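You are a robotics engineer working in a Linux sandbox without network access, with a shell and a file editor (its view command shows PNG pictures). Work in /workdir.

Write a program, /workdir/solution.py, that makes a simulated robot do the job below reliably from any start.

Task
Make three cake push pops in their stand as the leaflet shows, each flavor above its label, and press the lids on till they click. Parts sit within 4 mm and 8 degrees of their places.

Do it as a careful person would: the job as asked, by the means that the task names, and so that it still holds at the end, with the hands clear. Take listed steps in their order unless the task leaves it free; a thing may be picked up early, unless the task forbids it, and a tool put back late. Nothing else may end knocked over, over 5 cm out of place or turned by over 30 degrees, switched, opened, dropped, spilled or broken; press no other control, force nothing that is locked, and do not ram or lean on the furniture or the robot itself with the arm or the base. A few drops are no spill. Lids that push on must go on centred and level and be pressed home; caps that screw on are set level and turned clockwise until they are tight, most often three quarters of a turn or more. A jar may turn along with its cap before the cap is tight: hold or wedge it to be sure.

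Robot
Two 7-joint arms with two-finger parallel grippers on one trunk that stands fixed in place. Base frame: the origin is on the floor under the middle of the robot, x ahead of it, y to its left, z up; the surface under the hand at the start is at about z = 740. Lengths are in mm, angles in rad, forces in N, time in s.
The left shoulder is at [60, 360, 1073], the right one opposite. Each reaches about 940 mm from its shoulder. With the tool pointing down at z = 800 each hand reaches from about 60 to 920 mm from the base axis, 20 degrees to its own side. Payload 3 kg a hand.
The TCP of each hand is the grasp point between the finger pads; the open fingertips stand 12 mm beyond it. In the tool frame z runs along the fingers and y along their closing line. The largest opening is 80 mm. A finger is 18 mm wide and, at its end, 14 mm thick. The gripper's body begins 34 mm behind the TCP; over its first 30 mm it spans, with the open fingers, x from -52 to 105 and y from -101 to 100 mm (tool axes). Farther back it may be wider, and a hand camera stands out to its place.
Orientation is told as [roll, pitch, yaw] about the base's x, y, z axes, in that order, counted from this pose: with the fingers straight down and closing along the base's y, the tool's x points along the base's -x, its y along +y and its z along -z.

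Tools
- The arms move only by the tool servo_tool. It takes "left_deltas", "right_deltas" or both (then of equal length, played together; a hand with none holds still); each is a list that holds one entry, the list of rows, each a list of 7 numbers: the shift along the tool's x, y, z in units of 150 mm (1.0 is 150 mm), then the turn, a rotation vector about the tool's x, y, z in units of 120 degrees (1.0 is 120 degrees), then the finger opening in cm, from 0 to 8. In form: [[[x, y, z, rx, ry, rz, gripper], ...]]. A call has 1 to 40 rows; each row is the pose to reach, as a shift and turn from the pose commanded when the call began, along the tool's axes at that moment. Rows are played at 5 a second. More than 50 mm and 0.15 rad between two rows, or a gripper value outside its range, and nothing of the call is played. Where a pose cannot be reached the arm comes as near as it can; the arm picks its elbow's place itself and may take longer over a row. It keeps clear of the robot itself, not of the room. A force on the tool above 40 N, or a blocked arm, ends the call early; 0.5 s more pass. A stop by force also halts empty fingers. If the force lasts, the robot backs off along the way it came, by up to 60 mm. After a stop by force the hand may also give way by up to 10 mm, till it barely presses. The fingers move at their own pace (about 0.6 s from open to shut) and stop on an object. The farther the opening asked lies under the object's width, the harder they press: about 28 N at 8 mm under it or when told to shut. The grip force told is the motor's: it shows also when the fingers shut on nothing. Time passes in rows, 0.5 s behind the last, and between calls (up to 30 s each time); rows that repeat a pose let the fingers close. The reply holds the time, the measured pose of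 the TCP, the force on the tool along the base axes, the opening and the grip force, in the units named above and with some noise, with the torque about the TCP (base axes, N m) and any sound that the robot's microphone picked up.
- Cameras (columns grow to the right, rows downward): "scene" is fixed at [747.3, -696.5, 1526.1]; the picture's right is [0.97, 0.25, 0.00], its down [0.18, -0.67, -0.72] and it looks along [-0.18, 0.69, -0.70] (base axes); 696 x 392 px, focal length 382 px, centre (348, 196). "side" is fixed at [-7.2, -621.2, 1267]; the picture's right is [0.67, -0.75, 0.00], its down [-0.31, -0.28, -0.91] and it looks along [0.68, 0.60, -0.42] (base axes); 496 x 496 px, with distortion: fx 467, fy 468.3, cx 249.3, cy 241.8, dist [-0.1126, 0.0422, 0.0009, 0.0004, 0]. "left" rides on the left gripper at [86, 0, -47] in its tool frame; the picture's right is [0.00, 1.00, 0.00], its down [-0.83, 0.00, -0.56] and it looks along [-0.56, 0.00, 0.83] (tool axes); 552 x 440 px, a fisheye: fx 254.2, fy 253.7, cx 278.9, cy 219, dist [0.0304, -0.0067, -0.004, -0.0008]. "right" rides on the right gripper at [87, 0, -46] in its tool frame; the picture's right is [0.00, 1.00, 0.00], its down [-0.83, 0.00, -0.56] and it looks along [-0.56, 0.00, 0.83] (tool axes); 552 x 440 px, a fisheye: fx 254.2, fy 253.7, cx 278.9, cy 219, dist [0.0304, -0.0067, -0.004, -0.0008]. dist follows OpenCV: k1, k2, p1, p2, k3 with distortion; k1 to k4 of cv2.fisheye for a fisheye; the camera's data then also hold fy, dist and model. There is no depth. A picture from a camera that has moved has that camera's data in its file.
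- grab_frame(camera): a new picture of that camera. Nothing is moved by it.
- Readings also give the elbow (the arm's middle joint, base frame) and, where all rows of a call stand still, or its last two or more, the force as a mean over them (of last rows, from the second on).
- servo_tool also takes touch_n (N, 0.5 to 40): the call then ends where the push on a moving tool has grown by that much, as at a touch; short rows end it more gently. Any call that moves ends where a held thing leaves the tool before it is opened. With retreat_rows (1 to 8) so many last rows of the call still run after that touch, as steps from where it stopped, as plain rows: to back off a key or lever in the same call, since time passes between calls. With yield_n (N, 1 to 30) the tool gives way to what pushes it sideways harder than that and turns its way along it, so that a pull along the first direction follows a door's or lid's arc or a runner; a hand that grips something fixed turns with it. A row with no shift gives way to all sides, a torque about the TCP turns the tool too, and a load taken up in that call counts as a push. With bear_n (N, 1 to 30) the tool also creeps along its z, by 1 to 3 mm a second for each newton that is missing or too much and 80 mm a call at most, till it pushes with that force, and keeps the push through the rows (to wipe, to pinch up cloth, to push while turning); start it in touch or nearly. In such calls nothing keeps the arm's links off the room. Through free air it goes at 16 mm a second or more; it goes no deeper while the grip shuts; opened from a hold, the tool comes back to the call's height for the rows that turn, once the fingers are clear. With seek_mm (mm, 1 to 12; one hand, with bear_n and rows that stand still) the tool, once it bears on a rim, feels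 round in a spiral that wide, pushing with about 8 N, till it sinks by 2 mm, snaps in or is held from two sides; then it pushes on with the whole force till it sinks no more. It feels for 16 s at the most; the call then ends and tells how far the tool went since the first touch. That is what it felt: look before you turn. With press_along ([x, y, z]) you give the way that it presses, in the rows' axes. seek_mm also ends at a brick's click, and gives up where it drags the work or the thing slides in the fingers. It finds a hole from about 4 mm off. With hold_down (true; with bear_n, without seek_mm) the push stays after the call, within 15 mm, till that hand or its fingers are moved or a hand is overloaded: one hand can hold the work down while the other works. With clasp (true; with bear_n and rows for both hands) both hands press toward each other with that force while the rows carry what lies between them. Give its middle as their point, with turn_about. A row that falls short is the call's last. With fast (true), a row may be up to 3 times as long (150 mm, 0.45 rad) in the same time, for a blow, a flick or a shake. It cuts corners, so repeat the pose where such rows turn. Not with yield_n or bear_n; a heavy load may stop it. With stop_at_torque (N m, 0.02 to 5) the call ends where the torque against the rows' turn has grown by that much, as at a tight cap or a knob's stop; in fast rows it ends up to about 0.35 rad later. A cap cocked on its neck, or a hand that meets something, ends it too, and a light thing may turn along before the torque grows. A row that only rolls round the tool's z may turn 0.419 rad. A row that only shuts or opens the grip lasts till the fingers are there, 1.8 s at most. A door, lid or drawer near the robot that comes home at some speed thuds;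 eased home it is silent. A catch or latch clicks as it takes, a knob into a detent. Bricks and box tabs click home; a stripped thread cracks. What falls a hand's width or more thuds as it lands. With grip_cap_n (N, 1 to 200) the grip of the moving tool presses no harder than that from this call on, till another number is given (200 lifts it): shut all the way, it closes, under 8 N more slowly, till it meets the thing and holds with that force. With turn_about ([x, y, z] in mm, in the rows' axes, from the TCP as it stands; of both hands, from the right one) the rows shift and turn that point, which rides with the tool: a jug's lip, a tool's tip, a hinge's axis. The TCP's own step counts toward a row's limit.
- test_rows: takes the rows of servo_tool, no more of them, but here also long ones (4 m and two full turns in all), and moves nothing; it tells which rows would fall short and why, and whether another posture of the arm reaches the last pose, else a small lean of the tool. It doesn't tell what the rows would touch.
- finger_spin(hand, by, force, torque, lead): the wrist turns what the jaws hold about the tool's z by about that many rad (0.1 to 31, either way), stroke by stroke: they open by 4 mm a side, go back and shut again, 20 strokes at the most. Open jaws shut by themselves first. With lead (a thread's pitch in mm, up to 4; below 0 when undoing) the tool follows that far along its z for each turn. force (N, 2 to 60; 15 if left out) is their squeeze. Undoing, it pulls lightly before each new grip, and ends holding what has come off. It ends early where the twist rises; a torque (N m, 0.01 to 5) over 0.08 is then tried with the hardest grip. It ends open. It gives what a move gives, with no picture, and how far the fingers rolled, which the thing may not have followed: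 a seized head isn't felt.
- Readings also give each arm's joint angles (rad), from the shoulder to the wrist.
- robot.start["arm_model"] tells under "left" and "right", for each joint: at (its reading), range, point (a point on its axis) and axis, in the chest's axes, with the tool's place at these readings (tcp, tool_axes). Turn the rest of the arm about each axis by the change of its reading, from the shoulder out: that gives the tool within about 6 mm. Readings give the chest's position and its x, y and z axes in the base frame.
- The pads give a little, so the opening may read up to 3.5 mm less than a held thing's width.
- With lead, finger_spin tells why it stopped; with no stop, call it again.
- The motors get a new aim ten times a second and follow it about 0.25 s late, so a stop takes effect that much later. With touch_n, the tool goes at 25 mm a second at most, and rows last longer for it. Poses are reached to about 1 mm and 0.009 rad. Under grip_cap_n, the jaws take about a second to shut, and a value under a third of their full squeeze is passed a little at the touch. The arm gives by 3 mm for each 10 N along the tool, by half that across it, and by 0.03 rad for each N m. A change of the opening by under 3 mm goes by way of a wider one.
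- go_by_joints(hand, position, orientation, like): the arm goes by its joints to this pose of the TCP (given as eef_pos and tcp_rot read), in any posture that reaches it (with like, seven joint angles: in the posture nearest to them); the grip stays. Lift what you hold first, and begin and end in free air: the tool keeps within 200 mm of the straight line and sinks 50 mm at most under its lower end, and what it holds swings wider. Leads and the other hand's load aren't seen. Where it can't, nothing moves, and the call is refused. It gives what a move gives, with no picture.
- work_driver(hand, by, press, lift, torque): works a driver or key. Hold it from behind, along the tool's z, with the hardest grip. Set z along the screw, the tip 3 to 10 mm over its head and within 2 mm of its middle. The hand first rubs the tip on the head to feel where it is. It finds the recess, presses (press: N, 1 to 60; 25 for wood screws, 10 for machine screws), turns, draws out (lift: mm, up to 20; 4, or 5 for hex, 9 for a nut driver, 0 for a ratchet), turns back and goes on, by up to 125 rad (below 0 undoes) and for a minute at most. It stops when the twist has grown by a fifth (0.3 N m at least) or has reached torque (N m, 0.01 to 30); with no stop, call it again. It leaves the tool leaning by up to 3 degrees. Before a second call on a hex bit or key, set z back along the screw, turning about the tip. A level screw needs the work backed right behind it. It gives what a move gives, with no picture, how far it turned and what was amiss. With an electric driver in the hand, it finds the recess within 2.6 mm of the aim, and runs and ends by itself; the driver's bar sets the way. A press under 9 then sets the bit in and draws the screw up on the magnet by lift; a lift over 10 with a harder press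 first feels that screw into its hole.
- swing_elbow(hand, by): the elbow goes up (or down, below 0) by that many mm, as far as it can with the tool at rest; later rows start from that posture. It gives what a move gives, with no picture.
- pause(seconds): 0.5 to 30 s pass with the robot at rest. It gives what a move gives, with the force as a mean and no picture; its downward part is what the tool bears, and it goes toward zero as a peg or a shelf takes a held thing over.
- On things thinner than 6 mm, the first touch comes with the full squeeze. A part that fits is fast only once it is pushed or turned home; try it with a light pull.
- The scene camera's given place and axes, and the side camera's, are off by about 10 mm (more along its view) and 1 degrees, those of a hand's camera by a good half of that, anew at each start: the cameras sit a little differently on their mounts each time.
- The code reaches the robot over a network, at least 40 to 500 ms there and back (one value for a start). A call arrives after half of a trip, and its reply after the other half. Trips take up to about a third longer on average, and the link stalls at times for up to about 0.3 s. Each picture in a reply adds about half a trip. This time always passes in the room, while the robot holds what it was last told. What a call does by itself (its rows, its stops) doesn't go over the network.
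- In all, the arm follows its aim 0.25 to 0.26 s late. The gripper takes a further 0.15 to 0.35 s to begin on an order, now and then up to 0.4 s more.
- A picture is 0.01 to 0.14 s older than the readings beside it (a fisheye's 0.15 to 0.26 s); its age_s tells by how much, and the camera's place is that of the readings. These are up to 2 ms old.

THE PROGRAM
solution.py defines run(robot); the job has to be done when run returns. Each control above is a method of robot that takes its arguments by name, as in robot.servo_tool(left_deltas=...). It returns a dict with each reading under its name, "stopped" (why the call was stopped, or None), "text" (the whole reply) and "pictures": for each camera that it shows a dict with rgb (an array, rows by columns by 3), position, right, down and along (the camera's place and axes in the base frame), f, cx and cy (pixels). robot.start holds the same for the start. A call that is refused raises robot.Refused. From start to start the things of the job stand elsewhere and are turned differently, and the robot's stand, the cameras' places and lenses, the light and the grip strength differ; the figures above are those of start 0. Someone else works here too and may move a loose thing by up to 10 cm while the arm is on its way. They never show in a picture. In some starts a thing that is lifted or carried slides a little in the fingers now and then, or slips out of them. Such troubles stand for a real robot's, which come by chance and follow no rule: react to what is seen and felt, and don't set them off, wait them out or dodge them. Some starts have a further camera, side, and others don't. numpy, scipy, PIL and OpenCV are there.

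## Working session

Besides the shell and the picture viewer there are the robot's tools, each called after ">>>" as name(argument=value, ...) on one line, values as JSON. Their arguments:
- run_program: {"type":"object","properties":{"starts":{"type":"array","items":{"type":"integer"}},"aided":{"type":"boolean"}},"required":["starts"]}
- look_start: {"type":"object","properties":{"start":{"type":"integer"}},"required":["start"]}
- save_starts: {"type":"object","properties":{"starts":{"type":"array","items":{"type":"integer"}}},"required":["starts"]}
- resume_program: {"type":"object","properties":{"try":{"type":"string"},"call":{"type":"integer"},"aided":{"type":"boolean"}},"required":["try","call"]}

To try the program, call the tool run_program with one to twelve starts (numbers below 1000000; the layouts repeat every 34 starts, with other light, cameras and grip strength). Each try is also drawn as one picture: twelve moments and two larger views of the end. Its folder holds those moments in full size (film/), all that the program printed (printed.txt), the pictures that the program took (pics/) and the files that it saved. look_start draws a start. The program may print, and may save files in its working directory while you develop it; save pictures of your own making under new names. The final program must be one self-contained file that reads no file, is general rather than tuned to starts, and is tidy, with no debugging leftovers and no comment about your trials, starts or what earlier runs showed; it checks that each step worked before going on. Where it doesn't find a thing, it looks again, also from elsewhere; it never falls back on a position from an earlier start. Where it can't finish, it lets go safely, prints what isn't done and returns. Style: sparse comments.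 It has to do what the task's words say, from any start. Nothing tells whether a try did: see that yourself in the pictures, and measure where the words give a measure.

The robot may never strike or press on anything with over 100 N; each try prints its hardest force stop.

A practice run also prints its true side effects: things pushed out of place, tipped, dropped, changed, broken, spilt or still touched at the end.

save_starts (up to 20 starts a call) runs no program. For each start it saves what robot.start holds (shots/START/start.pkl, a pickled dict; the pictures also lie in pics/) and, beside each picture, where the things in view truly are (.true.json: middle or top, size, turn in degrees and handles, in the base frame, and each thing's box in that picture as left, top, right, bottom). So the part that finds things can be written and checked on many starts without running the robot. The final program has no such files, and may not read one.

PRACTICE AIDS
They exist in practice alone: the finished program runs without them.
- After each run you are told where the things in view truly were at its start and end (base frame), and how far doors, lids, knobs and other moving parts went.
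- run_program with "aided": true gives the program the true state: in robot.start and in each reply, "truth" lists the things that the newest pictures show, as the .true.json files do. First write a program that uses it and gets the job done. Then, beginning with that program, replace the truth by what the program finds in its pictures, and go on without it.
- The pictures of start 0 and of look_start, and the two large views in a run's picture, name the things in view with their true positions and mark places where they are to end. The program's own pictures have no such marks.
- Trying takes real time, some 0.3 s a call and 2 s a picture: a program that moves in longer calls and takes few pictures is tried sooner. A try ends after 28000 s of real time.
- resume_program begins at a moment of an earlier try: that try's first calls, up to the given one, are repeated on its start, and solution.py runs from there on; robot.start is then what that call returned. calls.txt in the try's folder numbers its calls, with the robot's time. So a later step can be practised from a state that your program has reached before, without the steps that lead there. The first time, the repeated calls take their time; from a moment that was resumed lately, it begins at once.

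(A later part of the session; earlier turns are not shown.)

```bash
cd /workdir && wc -l src/*.py && cat mk_dev.sh edit.py && cat src/a_geo.py
```

```text
  490 src/a_geo.py
  174 src/b1_view.py
  195 src/b2_see.py
  351 src/b3_eyes.py
  101 src/c_arms.py
  409 src/d_job.py
 1720 total
cat src/a_geo.py src/b1_view.py src/b2_see.py src/b3_eyes.py src/c_arms.py src/d_job.py dev_log.py > solution.py
def sub(p, old, new):
    s=open(p).read(); assert s.count(old)==1,(p,old,s.count(old)); open(p,'w').write(s.replace(old,new))
def between(p, a, b, new):
    s=open(p).read(); i=s.index(a); j=s.index(b,i) if b else len(s); open(p,'w').write(s[:i]+new+s[j:])
G,V,SEE,EY,AR,J=['src/%s.py'%n for n in('a_geo','b1_view','b2_see','b3_eyes','c_arms','d_job')]
"""Makes three cake push pops: tubes into the stand, then flavor rounds, moss rounds and lids.

Lengths are in mm. A hand's pose is [x, y, z, pitch, yaw]; the closing line always stays level.
"""
import copy
import itertools
import re

import cv2
import numpy as np
from scipy import ndimage
from scipy.spatial.transform import Rotation

HANDS = ('left', 'right')
SIDE = {'left': 1, 'right': -1}
FLAVORS = ('cocoa', 'berry', 'lemon')
UP = np.array([0., 0., 1.])
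DEG = np.pi / 180

TABLE, BOARD, LABEL, DECK, MOUTH = 740., 748., 791.5, 810., 878.
STAND_HALF, HOLE_PITCH = (125., 40.), 85.
LEAFLET_HALF, LEAFLET_TOP, LEAFLET_DEPTH, LEAFLET_LEAN = 210., 1005., 200., 27 * DEG

# Each part as cylinders (radius, from, to) along its axis, and the height of its middle when seated.
ROUND = ((20.5, -12.5, 12.5),)
SHAPE = {'tube': ((25, -4, 64), (4, -64, -4)), 'cup': ((25, -4, 64),), 'lid': ((29, -12, 12),),
         'moss': ROUND + ((10, 12.5, 30.5),), **dict.fromkeys(FLAVORS, ROUND)}
COUNT = {'tube': 3, 'lid': 3, 'moss': 3, **dict.fromkeys(FLAVORS, 1)}
SEAT = {'tube': 814., 'lid': 882., 'moss': 851., **dict.fromkeys(FLAVORS, 826.)}
# Grasp point along the axis, finger opening for the approach, squeeze.
GRASP = {'tube': (47, 61, 15), 'lid': (4.5, 71, 14), **dict.fromkeys(FLAVORS + ('moss',), (12.5, 56, 6))}


def unit(v):
    v = np.asarray(v, float)
    return v / (np.linalg.norm(v, axis=-1, keepdims=True) + 1e-12)


def wrap(angle):
    return (angle + np.pi) % (2 * np.pi) - np.pi


def heading(angle):
    return np.stack([np.cos(angle), np.sin(angle), np.zeros_like(angle)], -1)


def grid(*axes):
    return np.stack(np.meshgrid(*axes, indexing='ij'), -1).reshape(-1, len(axes)).astype(float)


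def tool_axes(pose):
    """Rotation matrices whose columns are the tool's x, y and z."""
    pitch, ahead = pose[..., 3:4], heading(pose[..., 4])
    return np.stack([UP * np.sin(pitch) - ahead * np.cos(pitch), np.cross(UP, ahead),
                     -UP * np.cos(pitch) - ahead * np.sin(pitch)], -1)


def shifted(pose, shift):
    return pose + np.r_[shift, 0, 0]


class Part:
    """A part with its middle and its axis, which points to a tube's mouth or to a top side."""

    def __init__(self, kind, centre, axis=UP):
        self.kind, self.centre, self.axis = kind, np.array(centre, float), unit(axis)
        self.views = []

    @property
    def lying(self):
        return abs(self.axis[2]) < .7

    @property
    def azimuth(self):
        return np.arctan2(self.axis[1], self.axis[0])

    def placed(self, position, axes):
        """From a tool's axes to the room."""
        return Part(self.kind, position + axes @ self.centre, axes @ self.axis)

    def held(self, position, axes):
        """From the room to a tool's axes."""
        return Part(self.kind, (self.centre - position) @ axes, self.axis @ axes)

    def at(self, along):
        return self.centre + along * self.axis

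    def distance(self, points):
        """Distance from the points to the part and to the space under it."""
        best = np.inf
        for radius, low, high in SHAPE[self.kind]:
            d = points - self.at((low + high) / 2)
            d[..., 2] = np.maximum(d[..., 2], 0)
            along = d @ self.axis
            across = np.sqrt(np.maximum((d * d).sum(-1) - along ** 2, 0))
            best = np.minimum(best, corner(across - radius, abs(along) - (high - low) / 2))
        return best


def outline(part, count=12):
    """Points on the rims of a part's cylinders."""
    u = unit(np.cross(part.axis, [0, 1, .01]))
    ring = heading(np.arange(count) * 2 * np.pi / count) @ [u, np.cross(part.axis, u), part.axis]
    return np.vstack([part.at(z) + radius * ring for radius, *ends in SHAPE[part.kind] for z in ends])


def corner(*gaps):
    """Signed distance to a box-like body, from the gaps to its faces."""
    return np.sqrt(sum(np.maximum(g, 0) ** 2 for g in gaps)) + np.minimum(np.maximum.reduce(gaps), 0)


class Fixture:
    """The stand or the leaflet: a point on the table and the direction of the long side."""

    def __init__(self, x, y, angle):
        self.centre, self.angle = np.array([x, y, 0.]), angle
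        self.along, self.front = heading(angle), heading(angle - np.pi / 2)

    def point(self, along, front, z):
        return self.centre + np.multiply.outer(along, self.along) + np.multiply.outer(front, self.front) \
            + np.multiply.outer(z, UP)

    def local(self, points):
        d = points - self.centre
        return d @ self.along, d @ self.front, d[..., 2]


class World:
    """What is known to be where."""

    def __init__(self):
        self.stand = self.leaflet = None
        self.boards, self.loose = [], []
        self.filled = [[], [], []]
        self.bare = np.zeros((0, 3))

    def hole(self, slot, z=DECK):
        return self.stand.point((slot - 1) * HOLE_PITCH, 0, z)

    def of_kind(self, kind):
        return [part for part in self.loose if part.kind == kind]

    def seated(self):
        return [Part(kind, self.hole(slot, SEAT[kind])) for slot in range(3) for kind in self.filled[slot]]

    def board_distance(self, points):
        best = np.full(points.shape[:-1], np.inf)
        for board, half in self.boards:
            u, v, _ = board.local(points)
            best = np.minimum(best, corner(abs(u) - half[0], abs(v) - half[1]))
        return best

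    def height(self, points):
        """Height of the points over the table, or over a board at or near them."""
        return points[..., 2] - np.where(self.board_distance(points) < 4, BOARD, TABLE)

    def stand_distance(self, points):
        u, v, z = self.stand.local(points)
        return corner(abs(u) - STAND_HALF[0], abs(v) - STAND_HALF[1], z - DECK)

    def leaflet_distance(self, points):
        u, v, z = self.leaflet.local(points)
        face = v * np.cos(LEAFLET_LEAN) + (z - TABLE) * np.sin(LEAFLET_LEAN)
        return np.minimum(corner(abs(u) - LEAFLET_HALF, face, z - LEAFLET_TOP) - 4, v + LEAFLET_DEPTH)

    def distance(self, points, skip=()):
        best = np.minimum(self.stand_distance(points), self.leaflet_distance(points))
        low, high = points.reshape(-1, 3).min(0), points.reshape(-1, 3).max(0)
        for part in self.loose + [p for p in self.seated() if p.kind in ('tube', 'lid')]:
            near = np.all((part.centre > low - 100) & (part.centre < high + 100))
            if near and not any(np.linalg.norm(part.centre - s.centre) < 1 for s in skip):
                best = np.minimum(best, part.distance(points))
        return best


# ---------------------------------------------------------------- reach and clearance

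SHOULDER = {hand: np.array([60., 360. * SIDE[hand], 1073.]) for hand in HANDS}
UPPER_ARM, FOREARM, FOREARM_BEND, WRIST_OFFSET, WRIST_TO_TCP = 326.6, 392.8, 12.1 * DEG, 88., 207.
PALM = np.vstack([grid([-16, 0, 16], np.linspace(-94, 94, 17), [-34]),
                  grid([-19, 19], np.linspace(-101, 101, 15), [-44, -70]),
                  grid([-19, 19], np.linspace(-90, 90, 9), [-100]),
                  grid([-52, -40, -29], [-16, 0, 16], [-45, -62, -80]),
                  [[x, y, z] for x, z in ((85, -44), (95, -54), (105, -65), (69, -56), (50, -72)) for y in (-14, 0, 14)]])
FINGER = np.array([[x * w, y, z] for x in (-1, 0, 1)
                   for w, y, z in ((9, 0, 12), (9, 14, 12), (9, 15, 0), (10, 20, -12), (11, 25, -23))])
CAMERA, CAMERA_VIEW = np.array([86, 0, -47.]), np.array([-.56, 0, .83])
PARKED = (380, 480, 1080, 0, 20)
BLOCKED = 50.


def bearing(hand, pose):
    d = pose[..., :3] - SHOULDER[hand]
    return np.arctan2(d[..., 1], d[..., 0])


def unwound(hand, pose):
    """The same pose with its yaw in the turn that the last joint can reach."""
    pose = np.array(pose, float)
    middle = bearing(hand, pose) - SIDE[hand] * np.pi / 4
    pose[..., 4] = middle + wrap(pose[..., 4] - middle)
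    return pose


def posture(hand, poses):
    """Elbow-up arm for the poses: joint angles, slack to the limits (under 0: out of reach), wrist, forearm."""
    x, _, z = np.moveaxis(tool_axes(poses), -1, 0)
    root = poses[..., :3] - WRIST_TO_TCP * z - SHOULDER[hand]
    fore = unit(unit(root * [1, 1, 0]) - .2 * z)
    for _ in range(8):
        side = unit(fore - z * (fore * z).sum(-1, keepdims=True))
        wrist = root - WRIST_OFFSET * side
        reach = np.linalg.norm(wrist, axis=-1)
        span = np.clip(reach, 100, UPPER_ARM + FOREARM - .1)
        rise = np.arcsin(wrist[..., 2] / reach)
        upper = rise + np.arccos((UPPER_ARM ** 2 + span ** 2 - FOREARM ** 2) / (2 * UPPER_ARM * span))
        lower = rise - np.arccos((FOREARM ** 2 + span ** 2 - UPPER_ARM ** 2) / (2 * FOREARM * span)) - FOREARM_BEND
        out = unit(wrist * [1, 1, 0])
        last, fore = fore, out * np.cos(lower)[..., None] + UP * np.sin(lower)[..., None]
    hinge, normal = np.cross(side, z), np.cross(UP, out)
    roll = np.arctan2((np.cross(normal, hinge) * fore).sum(-1), (normal * hinge).sum(-1))
    bend = np.arccos(np.clip((fore * z).sum(-1), -1, 1))
    twist = np.arctan2((np.cross(side, x) * z).sum(-1), -(side * x).sum(-1))
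    twist = wrap(SIDE[hand] * twist + np.pi / 4) - np.pi / 4
    spare = UPPER_ARM + FOREARM - reach
    slack = np.minimum.reduce([np.sign(spare) * np.sqrt(abs(spare) / 120), (reach - 270) / 80, bend - .2, 2.6 - bend,
                               2.2 - abs(roll), 2.78 - abs(twist + np.pi / 4),
                               1 - 50 * np.linalg.norm(fore - last, axis=-1)])
    upper = upper + 14.6 * DEG
    joints = np.stack([-SIDE[hand] * np.arctan2(out[..., 1], out[..., 0]), np.pi / 2 - upper, 0 * roll,
                       upper - lower, -SIDE[hand] * roll, bend, twist], -1)
    return joints, slack, wrist + SHOULDER[hand], fore


def hand_points(poses, opening):
    finger = FINGER + [0, opening / 2, 0]
    points = np.vstack([finger, finger * [1, -1, 1], PALM])
    return poses[:, None, :3] + points @ tool_axes(poses).transpose(0, 2, 1)


def strain(world, hand, poses, opening, part=None, least=1.5, wanted=14, skip=()):
    """Cost of each pose for tight joints and little room; BLOCKED or more where it can't be taken."""
    _, slack, wrist, fore = posture(hand, poses)
    cost = np.full(len(poses), 9 * BLOCKED)
    ok = slack > -.6
    if not ok.any():
        return cost
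    poses, slack, wrist, fore = poses[ok], slack[ok], wrist[ok], fore[ok]
    points = hand_points(poses, opening)
    room = world.distance(points, [*skip, part] if part else skip).min(1)
    if part:
        room = np.minimum(room, 5 * part.distance(points[:, 2 * len(FINGER):]).min(1))
    z = tool_axes(poses)[..., 2]
    balls = np.stack([poses[:, :3] - d * z for d in (130, 190, 240)] + [wrist - d * fore for d in (0, 100, 200)], 1)
    from_other_arm = np.linalg.norm(balls[..., :2] - np.multiply(PARKED[:2], [1, -SIDE[hand]]), axis=-1) - 200
    links = np.minimum.reduce([world.distance(balls), balls[..., 2] - BOARD, from_other_arm]) - [55, 60, 55, 80, 75, 65]
    room = np.minimum(room, links.min(1))
    lowest = world.height(points).min(1)
    cost[ok] = 6 * np.clip(1 - room / wanted, 0, 3) ** 2 + 12 * np.clip(.6 - slack, 0, None) ** 2 \
        + .15 * np.clip(5 - lowest, 0, None) + .004 * np.clip(-SIDE[hand] * poses[:, 1], 0, None) \
        + BLOCKED * ((slack < 0) + 3 * ((room < 1.5) | (lowest < least)))
    return cost


def rise_needed(world, poses, opening):
    return np.maximum(3 - world.height(hand_points(poses, opening)).min(1), 0)


# ---------------------------------------------------------------- choice of grasps and ways

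YAWS = np.arange(0, 360, 7.5) * DEG
PITCHES = np.arange(-52.5, 53, 7.5) * DEG
# Per kind: height of the middle when it is let go, steepest lean of the hand then.
RELEASE = {'tube': (823, 62 * DEG), 'lid': (882, 16 * DEG), **dict.fromkeys(FLAVORS + ('moss',), (879.5, 31 * DEG))}


def slant(part, poses):
    """Angle from the tool's back to the part's axis, about the closing line."""
    angle = wrap(np.arctan2(heading(poses[..., 4]) @ part.axis, part.axis[2]) - poses[..., 3])
    return wrap(2 * angle) / 2 if part.kind in FLAVORS else angle


def usual_choices(part):
    """Rows of pitch, yaw, and how far the grasp point is moved ahead and up."""
    return grid(PITCHES, part.azimuth + (np.array([0, np.pi]) if part.lying else YAWS), [0], [0])


def grasps(world, hand, part, choices):
    pitch, yaw, ahead, higher = choices.T
    along, opening, _ = GRASP[part.kind]
    poses = np.column_stack([np.tile(part.centre, (len(yaw), 1)), pitch, yaw])
    if part.kind == 'tube':
        poses[:, :3] += (along - 4 * abs(ahead[:, None])) * part.axis
    else:
        facing = np.clip(-1.5 * tool_axes(poses)[..., 2] @ part.axis, -1, 1)[:, None]
        poses[:, :3] += along * facing * part.axis + ahead[:, None] * heading(yaw)
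    rise = np.maximum(higher, np.minimum(rise_needed(world, poses, opening), 6 if part.kind == 'lid' else 3))
    poses[:, 2] += rise
    askew = abs(tool_axes(poses)[..., 1] @ part.axis)
    cost = strain(world, hand, poses, opening, part) + .4 * rise + .3 * abs(ahead) + 150 * askew ** 2
    return poses, cost + (0 if part.kind == 'tube' else 2 * pitch ** 2)


def seat_poses(world, hand, kind, slot, angle):
    """Poses that let go of a part, held at this slant, in its place."""
    height, steepest = RELEASE[kind]
    tcp = world.hole(slot, height + GRASP[kind][0])
    poses = np.column_stack([np.tile(tcp, (len(YAWS), 1)), np.full(len(YAWS), -angle), world.stand.angle + YAWS])
    if abs(angle) > steepest:
        return poses, np.full(len(poses), 9 * BLOCKED)
    own = Part('tube', world.hole(slot, SEAT['tube']))
    cost = strain(world, hand, poses, 2 * SHAPE[kind][0][0] + 9, wanted=20, skip=[own])
    if kind == 'tube':
        return poses, cost + 8 * (angle - 45 * DEG) ** 2
    return poses, cost + (25 if kind == 'lid' else 8) * angle ** 2


def direct_grasp(world, part, slot):
    """The cheapest grasp from which the part can be seated: cost, hand, pose."""
    best = (np.inf, None, None)
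    for hand in HANDS:
        poses, cost = grasps(world, hand, part, usual_choices(part))
        angles = np.round(slant(part, poses) / (5 * DEG)) * 5 * DEG
        for angle in np.unique(angles[cost < BLOCKED]):
            i = np.argmin(np.where(angles == angle, cost, np.inf))
            if cost[i] < best[0]:
                total = cost[i] + seat_poses(world, hand, part.kind, slot, angle)[1].min()
                best = min(best, (total, hand, poses[i]), key=lambda b: b[0])
    return best


def resting_lean(kind, angle):
    """The lean at which a part held at this slant is laid down: a tube flat, the others so that they come to stand."""
    if kind == 'tube':
        return np.sign(angle) * np.pi / 2
    return np.clip(angle + np.clip(-angle, -35 * DEG, 53 * DEG), -32 * DEG, 32 * DEG)


def relay_grasp(world, part):
    """The cheapest grasp from which the part can be laid down elsewhere: cost, hand, pose."""
    def judge(hand, choices):
        poses, cost = grasps(world, hand, part, choices)
        angle = slant(part, poses)
        lean = resting_lean(part.kind, angle)
        cost += (lean - angle) ** 2
        if part.kind == 'tube':
            cost += BLOCKED * (abs(lean - angle) > 56 * DEG)
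        else:
            cost += 10 * abs(lean) + 15 * np.clip(abs(lean - angle - 9 * DEG) - 44 * DEG, 0, None)
        return (cost.min(), hand, poses[cost.argmin()]), choices[np.argsort(cost)[:12]]

    best = min((judge(hand, usual_choices(part))[0] for hand in HANDS), key=lambda b: b[0])
    rng = np.random.default_rng(0)
    for hand in HANDS if best[0] > 4 else ():
        seeds = usual_choices(part) + [0, 0, 0, 4]
        for spread, count in ((1, 3000), (.7, 500), (.3, 300)):
            choices = seeds[rng.integers(len(seeds), size=count)] + spread * rng.normal(size=(count, 4)) * [.06, .08, 5, 3]
            found, seeds = judge(hand, np.clip(choices, [-1, -9, -6, 0], [1, 18, 6, 6]))
            best = min(best, found, key=lambda b: b[0])
    return best


def held_slant(load):
    return np.arctan2(-load.axis[0], -load.axis[2])


def pose_for(load, centre, lean, yaw):
    """The pose that brings a held part's middle there, its axis leaning so far toward the yaw."""
    pose = np.r_[centre, wrap(lean - held_slant(load)), yaw]
    return shifted(pose, -tool_axes(pose) @ load.centre)


def laying_pose(world, load, spot, yaw):
    """The part as it will rest at the spot, and the pose that lets go of it there."""
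    lean = float(resting_lean(load.kind, held_slant(load)))
    part = Part(load.kind, spot, np.sin(lean) * heading(yaw) + np.cos(lean) * UP)
    part.centre -= part.axis * np.mean(SHAPE[load.kind][0][1:])
    part.centre[2] += TABLE - outline(part, 36)[:, 2].min()
    pose = pose_for(load, part.centre, lean, yaw)
    pose[2] += rise_needed(world, pose[None], GRASP[load.kind][1])[0]
    return part if load.kind == 'tube' else Part(load.kind, np.r_[spot[:2], TABLE + SHAPE[load.kind][0][2]]), pose


def resting_place(world, hand, load, slot):
    """A free spot and a yaw for laying the held part down so that it can be taken up better."""
    kind, spots = load.kind, world.bare
    room = world.distance(spots + UP * 15)
    placer = min(HANDS, key=lambda h: seat_poses(world, h, kind, slot, 45 * DEG * (kind == 'tube'))[1].min()
                 + 2 * (h != hand))
    far = {h: np.linalg.norm((spots - SHOULDER[h])[:, :2], axis=1) for h in HANDS}
    rank = abs(far[placer] - 460) + 2 * np.clip(far[hand] - 660, 0, None) + 4 * np.clip(110 - room, 0, None) \
        + 2 * np.clip(140 - world.stand_distance(spots), 0, None) + 3 * np.clip(-SIDE[hand] * spots[:, 1] - 120, 0, None) \
        + .15 * np.linalg.norm(spots - world.hole(slot), axis=1) + np.where(room < 50, np.inf, 0)
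    best = (np.inf, None, None)
    for _ in range(12):
        if best[0] < 3 or not np.isfinite(rank).any():
            break
        spot = spots[rank.argmin()]
        rank[np.linalg.norm(spots - spot, axis=1) < 55] = np.inf
        options = []
        for yaw in YAWS[::3]:
            part, pose = laying_pose(world, load, spot, yaw)
            cost = strain(world, hand, pose[None], GRASP[kind][1])[0]
            if cost < BLOCKED and world.distance(part.at(SHAPE[kind][-1][1])[None])[0] > 25:
                options.append((cost, part, yaw))
        for cost, part, yaw in sorted(options, key=lambda o: o[0])[:16 if kind == 'tube' else 1]:
            if cost < best[0]:
                onward = direct_grasp(world, part, slot)[0]
                cost += onward if onward < BLOCKED else BLOCKED + relay_grasp(world, part)[0]
                best = min(best, (cost, spot, yaw), key=lambda b: b[0])
    return best[1:]


def cheapest(poses, cost):
    """The hand and the pose of least cost, which is a function of the hand; None for both if all are blocked."""
    costs = {hand: cost(hand) for hand in HANDS}
    hand = min(HANDS, key=lambda h: costs[h].min())
    return (hand, poses[costs[hand].argmin()]) if costs[hand].min() < BLOCKED else (None, None)


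def overlook(world, point, height=975, avoid=None):
    """A hand and a pose from which its camera looks down on the point, if need be not along a certain yaw."""
    pitch, yaw = grid([0, 20 * DEG, 40 * DEG], YAWS[::2]).T
    poses = np.column_stack([np.tile(np.r_[point[:2], height], (len(yaw), 1)), pitch, yaw])
    poses[:, :3] -= 40 * heading(yaw)
    sight = np.linspace(poses[:, :3] + tool_axes(poses) @ CAMERA, point + 15 * UP, 30, axis=1)
    hidden = np.minimum(world.stand_distance(sight - UP * 80 * (point[2] < DECK)), world.leaflet_distance(sight)).min(1)
    cost = pitch + .1 * np.clip(20 - hidden, 0, 60) + (0 if avoid is None else 8 * (abs(wrap(yaw - avoid)) < 55 * DEG))
    return cheapest(poses, lambda hand: cost + strain(world, hand, poses, 80, wanted=40))


def facing_pose(world, side, along):
    """A hand and a pose from which its camera sees the stand's front (side 1) or back (side -1)."""
    u, v, z, pitch, turn = grid(along + np.array([-50, 0, 50]), [110, 140, 170, 210], [920, 960, 1000],
                                np.arange(-20, 41, 15) * DEG, np.arange(-80, 81, 20) * DEG).T
    camera = world.stand.point(u, side * v, z)
    poses = np.column_stack([camera, pitch, world.stand.angle + side * np.pi / 2 + turn])
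    axes = tool_axes(poses)
    poses[:, :3] -= axes @ CAMERA
    sight = unit(world.stand.point(np.array([-HOLE_PITCH, HOLE_PITCH]), side * STAND_HALF[1], LABEL)[:, None] - camera)
    # The fingers and the palm hide what lies below the picture's middle.
    off = np.arccos((sight * unit(axes @ (CAMERA_VIEW + [.25, 0, .17]))).sum(-1)).max(0)
    cost = 10 * np.clip(off - .5, 0, None) + 20 * np.clip(.55 + side * (sight @ world.stand.front).max(0), 0, None)
    return cheapest(poses, lambda hand: cost + strain(world, hand, poses, 80, wanted=35))


def pushing_pose(world, slot, tips, hand, yaw):
    """A hand and a pose that has the lowest edge of its shut fingers at this height over a tube."""
    pitch, yaws = grid(np.arange(-30, 31, 10) * DEG, YAWS).T
    poses = np.column_stack([np.tile(world.hole(slot, tips), (len(yaws), 1)), pitch, yaws])
    poses[:, :3] -= np.einsum('nij,nj->ni', tool_axes(poses), np.outer(np.sign(pitch), [-7, 0, 0]) + [0, 0, 12])
    own = [Part(kind, world.hole(slot, SEAT[kind])) for kind in ('tube', 'lid')]

    def cost(pusher):
        way = np.maximum(*(strain(world, pusher, shifted(poses, UP * dz), 0, skip=own) for dz in (0, 55)))
        return way + 12 * pitch ** 2 + (abs(unwound(hand, poses)[:, 4] - yaw) if pusher == hand else 5)
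    return cheapest(poses, cost)


def way_over(world, hand, start, goal, opening, load=None):
    """Waypoints from over the start to over the goal. A load is carried low, and not over the other tubes."""
    def at(pose, z):
        return np.r_[pose[:2], z, pose[3:]]

    gates = [goal]
    if load and world.stand_distance(np.r_[goal[:2], DECK][None])[0] < 5:
        gates += [shifted(goal, side * 115 * world.stand.front) for side in (1, -1)]
    tubes = [p.centre for p in world.seated() if p.kind == 'tube' and np.linalg.norm((p.centre - goal[:3])[:2]) > 42]
    best = (np.inf, None)
    for gate in gates:
        lowest, level = sorted([start[2], goal[2] if gate is goal else start[2]])
        for z in [level] + [z for z in (lowest, 865, 920, 960, 1000, 1040, 1090) if z >= lowest]:
            a, b = at(start, max(z, start[2])), at(gate, max(z, goal[2]) if gate is goal else z)
            end = [b] if gate is goal else [b, at(gate, max(z, goal[2])), at(goal, max(z, goal[2]))]
            drawn = [np.r_[SHOULDER[hand][:2] + 500 * unit((p[:3] - SHOULDER[hand])[:2]), z, p[3:] * [0, 1]]
                     for p in (a, (a + b) / 2, b)]
            for way in ([a, *end], [a, drawn[1], *end], [a, drawn[0], drawn[2], *end]):
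                cost = (.02 if load else .004) * max(z, level) + .5 * len(way) + (z < level)
                if cost > best[0]:
                    continue
                poses = np.vstack([np.linspace(p, q, int(np.linalg.norm((q - p) * [1, 1, 1, 150, 150]) / 30) + 2)
                                   for p, q in zip(way, way[1:])])
                cost += strain(world, hand, poses, opening, least=45, wanted=40).max()
                if load:
                    points = poses[:, None, :3] + outline(load, 4) @ tool_axes(poses).transpose(0, 2, 1)
                    room = min(world.distance(points).min(), world.height(points).min() - 15)
                    cost += 6 * max(1 - room / 30, 0) ** 2 + 3 * BLOCKED * (room < 3)
                    cost += 3 * any(np.linalg.norm((poses[:, :3] - c)[:, :2], axis=1).min() < 50 for c in tubes)
                best = min(best, (cost, way), key=lambda b: b[0])
    return best[1]
```

```bash
cd /workdir && cat src/c_arms.py
```

```text
# ---------------------------------------------------------------- moving

OUT_OF_REACH = 'out of reach'


class Trouble(Exception):
    """A step didn't work."""


class Blocked(Trouble):
    """A hand couldn't get to where it was to go."""


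class Slipped(Trouble):
    """The held part has left the fingers."""


class Arms:
    def __init__(self, robot):
        self.robot, self.read = robot, dict(robot.start)
        self.opening = dict.fromkeys(HANDS, 80.)
        self.aim, self.goal, self.clicks = {}, {}, 0
        for hand in HANDS:
            self.sync(hand)

    def frame(self, hand):
        """Measured position and axes of the tool."""
        turn = Rotation.from_euler('xyz', self.read[hand + '_tcp_rot']).as_matrix()
        return np.array(self.read[hand + '_eef_pos'], float), turn * [-1, 1, -1]

    def width(self, hand):
        return self.read[hand + '_gripper_width']

    def sync(self, hand):
        position, axes = self.aim[hand] = self.frame(hand)
        yaw = np.arctan2(-axes[0, 1], axes[1, 1])
        pose = np.r_[position, np.arctan2(axes[2, 0], -axes[2, 2]), yaw]
        if hand in self.goal:
            pose[4] = self.goal[hand][4] + wrap(yaw - self.goal[hand][4])
        self.goal[hand] = pose

    def miss(self, hand):
        """How far the tool is from where it was sent."""
        return self.aim[hand][0] - self.frame(hand)[0]

    def call(self, tool, **arguments):
        reply = getattr(self.robot, tool)(**arguments)
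        self.clicks += bool(re.search('heard:.*(snap|click)', reply['text']))
        self.read.update({key: value for key, value in reply.items() if key.startswith(HANDS)})
        return reply

    def off_posture(self, hand):
        """How far each joint is from the elbow-up posture."""
        return abs(self.read[hand + '_joint angles'] - posture(hand, self.goal[hand][None])[0][0])

    def play(self, hand, poses, **options):
        position, axes = self.aim[hand]
        turns = Rotation.from_matrix(axes.T @ tool_axes(poses)).as_rotvec()
        rows = np.column_stack([(poses[:, :3] - position) @ axes / 150, turns / (120 * DEG),
                                np.full(len(poses), self.opening[hand] / 10)])
        reply = self.call('servo_tool', **{hand + '_deltas': [rows.tolist()]}, **options)
        self.goal[hand], self.aim[hand] = poses[-1], (poses[-1, :3], tool_axes(poses[-1]))
        stopped = reply['stopped'] or ('out of reach' in reply['text'] and OUT_OF_REACH)
        if stopped:
            self.sync(hand)
        return stopped

    def go(self, hand, *way, opening=None, step=40, rest=2, **options):
        """Straight, eased moves through the waypoints; returns why it was stopped, if it was."""
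        if opening is not None:
            self.opening[hand] = opening
        start, calls = self.goal[hand], [[]]
        for end in way:
            size = max(np.linalg.norm((end - start)[:3]) / step, np.linalg.norm((end - start)[3:]) / .125)
            pieces = int(np.ceil(size / 30 - 1e-6))
            for a, b in zip(*(np.linspace(start, end, pieces + 1)[s] for s in (slice(-1), slice(1, None)))):
                count = int(np.ceil(size / pieces)) + (2 if size > .4 else 0)
                speed = np.minimum(np.minimum(np.arange(count), np.arange(count)[::-1]) + 1, 3) ** .7
                speed = np.r_[speed[:count // 2], speed.max(), speed[count // 2:]] if count > 2 else speed
                if len(calls[-1]) + len(speed) + rest > 40:
                    calls.append([])
                calls[-1] += list(a + np.outer(np.cumsum(speed) / speed.sum(), b - a))
            start = end
        calls[-1] += [start] * rest
        for poses in calls:
            stopped = self.play(hand, np.array(poses), **options)
            if stopped:
                return stopped
        return False

    def by_joints(self, hand, pose):
        """Brings the arm to the pose in its elbow-up posture."""
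        try:
            self.call('go_by_joints', hand=hand, position=pose[:3].tolist(), like=posture(hand, pose[None])[0][0].tolist(),
                      orientation=[0., float(pose[3]), float(wrap(pose[4]))])
        except self.robot.Refused:
            return
        self.goal[hand] = pose
        self.sync(hand)
```

```bash
cd /workdir && cat src/d_job.py
```

```text
# ---------------------------------------------------------------- the job

SURVEY = ((600, 450, 1020, 15, 0), (640, 230, 1040, 0, 50), (700, 150, 1000, 15, -20),
          (560, 250, 980, -10, -80), (620, -30, 1040, 10, -40), (480, 100, 1000, 15, 20))
LAYERS = ('tube', 'flavor round', 'moss round', 'lid')
HOVER = {'tube': 884, 'lid': 906, **dict.fromkeys(FLAVORS + ('moss',), 912)}


def mirrored(hand, pose):
    return np.array(pose) * [1, SIDE[hand], 1, DEG, SIDE[hand] * DEG]


class Job:
    def __init__(self, robot):
        self.arms, self.world = Arms(robot), World()
        self.eyes = Eyes(self.arms, self.world)
        self.active = None
        self.load = self.taken_from = None
        self.last_seen = {}
        self.stand_in_doubt = False

    # Getting about

    def move(self, hand, *way, **options):
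        """A move that may end early, as at a touch; tells why if it did."""
        stopped = self.arms.go(hand, *way, **options)
        if self.load and not self.gripping(hand, self.load.kind):
            kind, self.load = self.load.kind, None
            self.last_seen[kind] = self.arms.frame(hand)[0]
            raise Slipped('a %s slipped out of the fingers' % kind)
        return stopped

    def gripping(self, hand, kind):
        return -9 < self.arms.width(hand) - 2 * SHAPE[kind][0][0] < 4

    def cross(self, hand, goal, opening=None):
        """Takes the hand over whatever is in the way, to above the goal."""
        width = self.arms.width(hand) if self.load else max(self.arms.width(hand), opening or 0)
        return self.move(hand, *way_over(self.world, hand, self.arms.goal[hand], goal, width, self.load), opening=opening)

    def travel(self, hand, goal, opening=None):
        if self.active not in (None, hand):
            self.park(self.active)
        self.active = hand
        goal = unwound(hand, goal)
        for attempt in range(3):
            stopped = self.cross(hand, goal, opening)
            twisted = not attempt and (self.arms.off_posture(hand)[4:] > [1, .5, .5]).any()
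            if not (stopped or twisted):
                stopped = self.move(hand, goal, rest=3)
                if not stopped:
                    return
            note('untangle', stopped, self.arms.off_posture(hand))
            if stopped and stopped != OUT_OF_REACH:
                self.move(hand, shifted(self.arms.goal[hand], UP * 40))
            self.park(hand)
            self.active = hand
        raise Blocked('the way was blocked')

    def park(self, hand):
        """Takes the arm aside, where it also has room to go back to its usual posture."""
        arms, parked = self.arms, unwound(hand, mirrored(hand, PARKED))
        if self.cross(hand, parked) or self.move(hand, parked):
            pose = arms.goal[hand]
            reach = (pose[:3] - SHOULDER[hand]) * [1, 1, 0]
            drawn = shifted(pose, unit(reach) * 480 - reach + UP * (parked[2] - pose[2]))
            self.move(hand, np.r_[pose[:2], max(pose[2], 945), pose[3:]], drawn)
        if arms.goal[hand][2] > LEAFLET_TOP + 50 and (arms.off_posture(hand).max() > .3
                                                      or np.linalg.norm(arms.goal[hand] - parked) > 10):
            arms.by_joints(hand, parked)
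        if np.linalg.norm((arms.goal[hand] - parked)[:3]) > 100:
            raise Trouble('an arm is stuck')
        self.active = None

    def survey(self):
        arms, views = self.arms, []
        for shift in ((0, 0, 0), (-50, 30, 30)):
            arms.go('left', mirrored('left', PARKED))
            for hand in ('right', 'left'):
                for pose in SURVEY:
                    arms.go(hand, shifted(mirrored(hand, pose), shift), rest=3)
                    views.append(self.eyes.look(hand, 'survey'))
                if hand == 'right':
                    arms.go(hand, mirrored(hand, PARKED))
            if self.eyes.survey(views):
                self.active = 'left'
                return views
        raise Trouble('the stand or the leaflet was not found')

    def read_labels(self, views):
        """Reads the labels, and where the views don't show them goes to look at both faces of the stand."""
        looks = [(side, along) for along in (0, -60, 60) for side in (-1, 1)]
        while True:
            labels = read_labels(views, self.world.stand)
            if labels:
                return labels
            if not looks:
                raise Trouble('the labels could not be read')
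            hand, pose = facing_pose(self.world, *looks.pop(0))
            if hand:
                self.travel(hand, pose, 80)
                views.append(self.eyes.look(hand, 'labels'))

    def check_stand(self):
        views = []
        for spot in self.world.stand.point(np.array([-110, 0, 110]), np.array([30, 90, 30]), TABLE):
            hand, pose = overlook(self.world, spot)
            if hand:
                self.travel(hand, shifted(pose, UP * 40), 80)
                views.append(self.eyes.look(hand, 'stand'))
        if not self.eyes.find_stand_again(views):
            raise Trouble('the stand is not to be seen')
        self.stand_in_doubt = False

    def search(self, kind):
        """Looks for a missing part: where it was last seen, round the stand, then all over the table."""
        world = self.world
        start = np.r_[self.last_seen.get(kind, world.hole(1))[:2], TABLE]
        around = world.stand.point(*np.array([(-70, 100), (70, 100), (-70, -100), (70, -100), (-190, 0), (190, 0)]).T, TABLE)
        spots = np.vstack([around, grid([400, 600, 800], np.arange(-440, 700, 220), [TABLE])])
        views = []
        for spot in [start, *sorted(spots, key=lambda p: np.linalg.norm((p - start)[:2]))]:
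            hand, pose = overlook(world, spot)
            if hand:
                self.travel(hand, pose, 80)
                views.append(self.eyes.look(hand, 'search'))
                if self.eyes.add(views[-3:], kind, spot):
                    return
        raise Trouble('a %s is nowhere to be seen' % kind)

    # Taking up and laying down

    def take(self, hand, part, pose, leeway):
        """Grasps and lifts the part, after two closer looks; False if that has to be planned anew."""
        arms, world = self.arms, self.world
        _, opening, squeeze = GRASP[part.kind]
        self.last_seen[part.kind] = part.centre
        self.travel(hand, shifted(unwound(hand, pose), UP * 105), opening)
        pose = shifted(arms.goal[hand], -UP * 105)
        for closer in (False, True):
            if closer and self.move(hand, shifted(pose, UP * 46), step=25, rest=3):
                return False
            before = Part(part.kind, part.centre, part.axis)
            if not self.eyes.find_again(part, self.eyes.look(hand, 'pick')):
                return False
            turned = abs(part.axis @ before.axis) if part.kind in FLAVORS else part.axis @ before.axis
            if np.linalg.norm(part.centre - before.centre) > 15 or turned < np.cos(leeway):
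                return False
            along = (pose[:3] - before.centre) @ before.axis
            pose = shifted(pose, part.at(along * np.sign(part.axis @ before.axis)) - before.at(along))
            if part.lying:
                pose[4] += wrap(2 * (part.azimuth - before.azimuth)) / 2
            pose[2] += min(rise_needed(world, pose[None], opening)[0], 3)
            if strain(world, hand, pose[None], opening, part, least=1)[0] > 3 * BLOCKED:
                note('no room')
                return False
        part.views = []
        aim = shifted(pose, np.clip(arms.miss(hand), -3, 3))
        self.move(hand, shifted(aim, UP * 40), aim, step=12, touch_n=4)
        if arms.frame(hand)[0][2] > pose[2] + 5:
            note('touched', arms.frame(hand)[0] - pose[:3])
            self.move(hand, shifted(arms.goal[hand], UP * 60))
            return False
        self.move(hand, opening=0, rest=11, grip_cap_n=squeeze)
        if not self.gripping(hand, part.kind):
            note('width', arms.width(hand))
            self.let_go(hand, opening)
            return False
        world.loose.remove(part)
        if part.centre[2] < DECK:
            self.taken_from = part.centre, pose[4]
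        load = part.held(*arms.frame(hand))
        facing = -1 if part.kind in FLAVORS and load.axis[2] > 0 else 1
        self.load = Part(part.kind, load.centre * [1, 0, 1], load.axis * [facing, 0, facing])
        self.move(hand, shifted(arms.goal[hand], UP * 60), step=20)
        return True

    def let_go(self, hand, opening, back=0):
        self.load = None
        self.move(hand, opening=opening, rest=6)
        pose = self.arms.goal[hand]
        pose = shifted(pose, -back * tool_axes(pose)[:, 2])
        self.move(hand, pose, shifted(pose, UP * 65), step=20, rest=3)

    def lay_down(self, hand, slot):
        world = self.world
        spot, yaw = resting_place(world, hand, self.load, slot)
        if spot is None:
            spot, yaw = self.taken_from
        self.travel(hand, shifted(laying_pose(world, self.load, spot, yaw)[1], UP * 50))
        self.load = self.eyes.in_hand(self.eyes.look(hand, 'relay'), self.load) or self.load
        part, pose = laying_pose(world, self.load, spot, self.arms.goal[hand][4])
        self.move(hand, shifted(pose, UP * 20), rest=0)
        self.move(hand, shifted(pose, -UP * 1.5), step=5, touch_n=2)
        world.loose.append(part)
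        self.let_go(hand, GRASP[part.kind][1])

    # Seating

    def line_up(self, hand, slot, offset):
        """Brings the held part upright over its place; False if it sits too badly in the fingers."""
        arms, kind, target = self.arms, self.load.kind, None
        low = SHAPE[kind][-1 if kind == 'tube' else 0][1]
        for attempt in range(7):
            view = self.eyes.look(hand, 'align')
            load = self.eyes.in_hand(view, self.load)
            if not load:
                return False
            self.load = load
            if abs(held_slant(load)) > RELEASE[kind][1] + 7 * DEG or abs(load.axis[1]) > .11:
                return False
            part, pose = load.placed(*arms.frame(hand)), arms.goal[hand].copy()
            seen = self.eyes.target(view, slot, load)
            target = target if seen is None else seen
            if target is None and attempt:
                self.stand_in_doubt = True
                return False
            if target is None:
                self.move(hand, shifted(pose, 10 * UP - 30 * heading(pose[4])), step=15, rest=3)
                continue
            error = target + offset + UP * (HOVER[kind] + low - target[2]) - part.at(low)
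            lean = np.arcsin(part.axis @ heading(pose[4]))
            note('error', error, lean)
            if np.linalg.norm(error[:2]) < .6 and abs(error[2]) < 3 and abs(lean) < 1.5 * DEG:
                break
            pose[:3] += error + tool_axes(pose) @ load.at(low)
            pose[3] -= lean if abs(lean) > DEG else 0
            pose[:3] -= tool_axes(pose) @ load.at(low)
            self.move(hand, pose, step=10, rest=3)
            if np.linalg.norm(error[:2]) < 1.3 and abs(error[2]) < 4 and abs(lean) < 3 * DEG:
                break
        return True

    def lower(self, hand, slot):
        """Takes the held part down into its place; False if it doesn't go."""
        arms, world, kind = self.arms, self.world, self.load.kind
        steepest = RELEASE[kind][1]
        poses, cost = seat_poses(world, hand, kind, slot, np.clip(held_slant(self.load), -steepest, steepest))
        yaw = poses[np.argmin(cost + .15 * abs(unwound(hand, poses)[:, 4] - arms.goal[hand][4])), 4]
        self.travel(hand, pose_for(self.load, world.hole(slot, HOVER[kind] + 4), 0, yaw))
        for ahead, aside in ((0, 0), (0, 0), (1.5, 0), (-1.5, 0), (0, 1.5), (0, -1.5)):
            if not self.line_up(hand, slot, ahead * heading(yaw) + aside * heading(yaw + np.pi / 2)):
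                return False
            hover = arms.goal[hand]
            drop = self.load.placed(*arms.frame(hand)).centre[2] - RELEASE[kind][0]
            if kind not in ('tube', 'lid'):
                drop = min(drop, hand_points(hover[None], 40)[0, :2 * len(FINGER), 2].min() - MOUTH - 2)
            self.move(hand, shifted(hover, -UP * drop), step=5, touch_n=5 if kind == 'lid' else 3)
            short = arms.frame(hand)[0][2] - (hover[2] - drop)
            note('short', kind, short)
            if short < {'tube': 25, 'lid': 7}.get(kind, 5):
                return True
            self.eyes.look(hand, 'stuck')
            self.move(hand, hover, step=15)
        return False

    def push(self, slot, depth, force):
        """Pushes down on the middle of the tube with shut fingers; gives the height that their tips reached."""
        arms = self.arms
        hand, pose = pushing_pose(self.world, slot, depth, self.active, arms.goal[self.active][4])
        if not hand:
            raise Trouble('a tube is out of reach from above')
        self.travel(hand, shifted(pose, UP * (MOUTH + 52 - depth)), 0)
        above = arms.goal[hand]
        self.move(hand, np.r_[pose[:3], above[3:]], step=5, touch_n=force)
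        tips = depth + arms.frame(hand)[0][2] - pose[2]
        note('pushed', tips, arms.read[hand + '_force'], arms.clicks)
        self.move(hand, shifted(above, UP * 10), rest=3)
        self.move(hand, opening=70, rest=5)
        return tips

    def inspect(self, slot, kind):
        """Whether the part is in its place, and if not the part as it sits on the tube's mouth; looks twice."""
        for again in (False, True):
            hand, pose = overlook(self.world, self.world.hole(slot, MOUTH), avoid=self.arms.goal[self.active][4])
            if again and hand:
                self.travel(hand, pose, 80)
            view = self.eyes.look(self.active, 'placed')
            if self.eyes.seated(view, slot, kind):
                return True, None
            views = [*views, view] if again else [view]
        return False, kind != 'tube' and self.eyes.perched(views, slot, kind)

    def settle(self, slot, kind):
        """Sees to it that a tube or a round that was let go is home; False if it has to be taken again."""
        for attempt in range(3):
            seated, part = self.inspect(slot, kind)
            if seated:
                return True
            if not part or part.axis[2] < .7 or attempt == 2:
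                break
            self.push(slot, MOUTH - 10 + 12 * (kind == 'moss'), 4)
        self.world.loose += [part] if part else []
        return False

    def press(self, slot, clicks):
        """Presses a lid home; False if it has to be taken again. One that has clicked stays on."""
        for attempt in range(3):
            if self.arms.clicks == clicks:
                seated, part = self.inspect(slot, 'lid')
                if not seated:
                    self.world.loose += [part] if part else []
                    return False
            tips = self.push(slot, MOUTH + 3, 10 + 8 * attempt)
            if self.arms.clicks > clicks or (attempt == 2 and abs(tips - SEAT['lid'] - 11) < 1.6):
                return True
        raise Trouble('a lid does not click')

    def seat(self, hand, slot):
        kind, clicks = self.load.kind, self.arms.clicks
        try:
            if not self.lower(hand, slot):
                note('regrasp')
                self.lay_down(hand, slot)
                return False
            self.let_go(hand, 2 * SHAPE[kind][0][0] + 11, 25 if kind == 'tube' else 0)
            self.last_seen[kind] = self.world.hole(slot)
        except Slipped:
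            if np.linalg.norm((self.arms.goal[hand][:3] - self.world.hole(slot))[:2]) > 70:
                raise
            note('slipped over the place')
            self.let_go(hand, 70)
        return self.press(slot, clicks) if kind == 'lid' else self.settle(slot, kind)

    def fill(self, slot, kind):
        world, relays = self.world, 0
        for attempt in range(14):
            if self.stand_in_doubt:
                self.check_stand()
            if not world.of_kind(kind):
                self.search(kind)
            parts = [part for part in world.of_kind(kind) if part.centre[2] > DECK] or world.of_kind(kind)
            (cost, hand, pose), part = min(((direct_grasp(world, p, slot), p) for p in parts), key=lambda o: o[0][0])
            direct = cost < (10 if relays < 1 else BLOCKED)
            if not direct:
                (cost, hand, pose), part = min(((relay_grasp(world, p), p) for p in parts), key=lambda o: o[0][0])
            note('plan', kind, slot, direct, cost, hand, pose)
            if cost > 3 * BLOCKED:
                raise Trouble('a %s is out of reach' % kind)
            try:
                if not self.take(hand, part, pose, (7 if attempt < 3 else 16) * DEG):
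                    note('not taken')
                elif not direct:
                    self.lay_down(hand, slot)
                    relays += 1
                elif self.seat(hand, slot):
                    world.filled[slot].append(kind)
                    return
            except Slipped:
                note('slipped')
                self.let_go(hand, 80)
                self.search(kind)
        raise Trouble('no %s could be seated' % kind)

    def clear_the_way(self):
        """Moves the parts that the standing tubes would shut in."""
        world = self.world
        for part in sorted(world.loose, key=lambda p: world.stand_distance(p.centre[None])[0]):
            if world.stand_distance(part.centre[None])[0] > 130:
                break
            for _ in range(3):
                now, hand, pose = relay_grasp(world, part)
                world.filled = [['tube'] for _ in range(3)]
                later = relay_grasp(world, part)[0]
                world.filled = [[], [], []]
                if later < max(8, now + 3) or now > 3 * BLOCKED or part not in world.loose:
                    break
                note('clear', part.kind, now, later)
                try:
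                    if self.take(hand, part, pose, 10 * DEG):
                        self.lay_down(hand, 1)
                        break
                except Slipped:
                    self.let_go(hand, 80)
                    self.search(part.kind)

    def make(self):
        world = self.world
        labels = self.read_labels(self.survey())
        for kind in GRASP:
            while len(world.of_kind(kind)) < COUNT[kind]:
                self.search(kind)
        self.clear_the_way()
        order = sorted(range(3), key=lambda slot: -np.linalg.norm(world.hole(slot) - SHOULDER['left']))
        for kinds in (['tube'] * 3, labels, ['moss'] * 3, ['lid'] * 3):
            for slot in order:
                self.fill(slot, kinds[slot])

    def put_down(self):
        if self.load:
            self.lay_down(self.active, 1)

    def withdraw(self):
        if self.active:
            self.park(self.active)


def run(robot):
    job = Job(robot)
    for stage in (job.make, job.put_down, job.withdraw):
        try:
            stage()
        except (Trouble, robot.Refused) as trouble:
            print('Stopped:', trouble)
    for number, filled in enumerate(job.world.filled, 1):
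        if len(filled) < len(LAYERS):
            print('Not done: push pop %d lacks its %s' % (number, ', '.join(LAYERS[len(filled):])))
```

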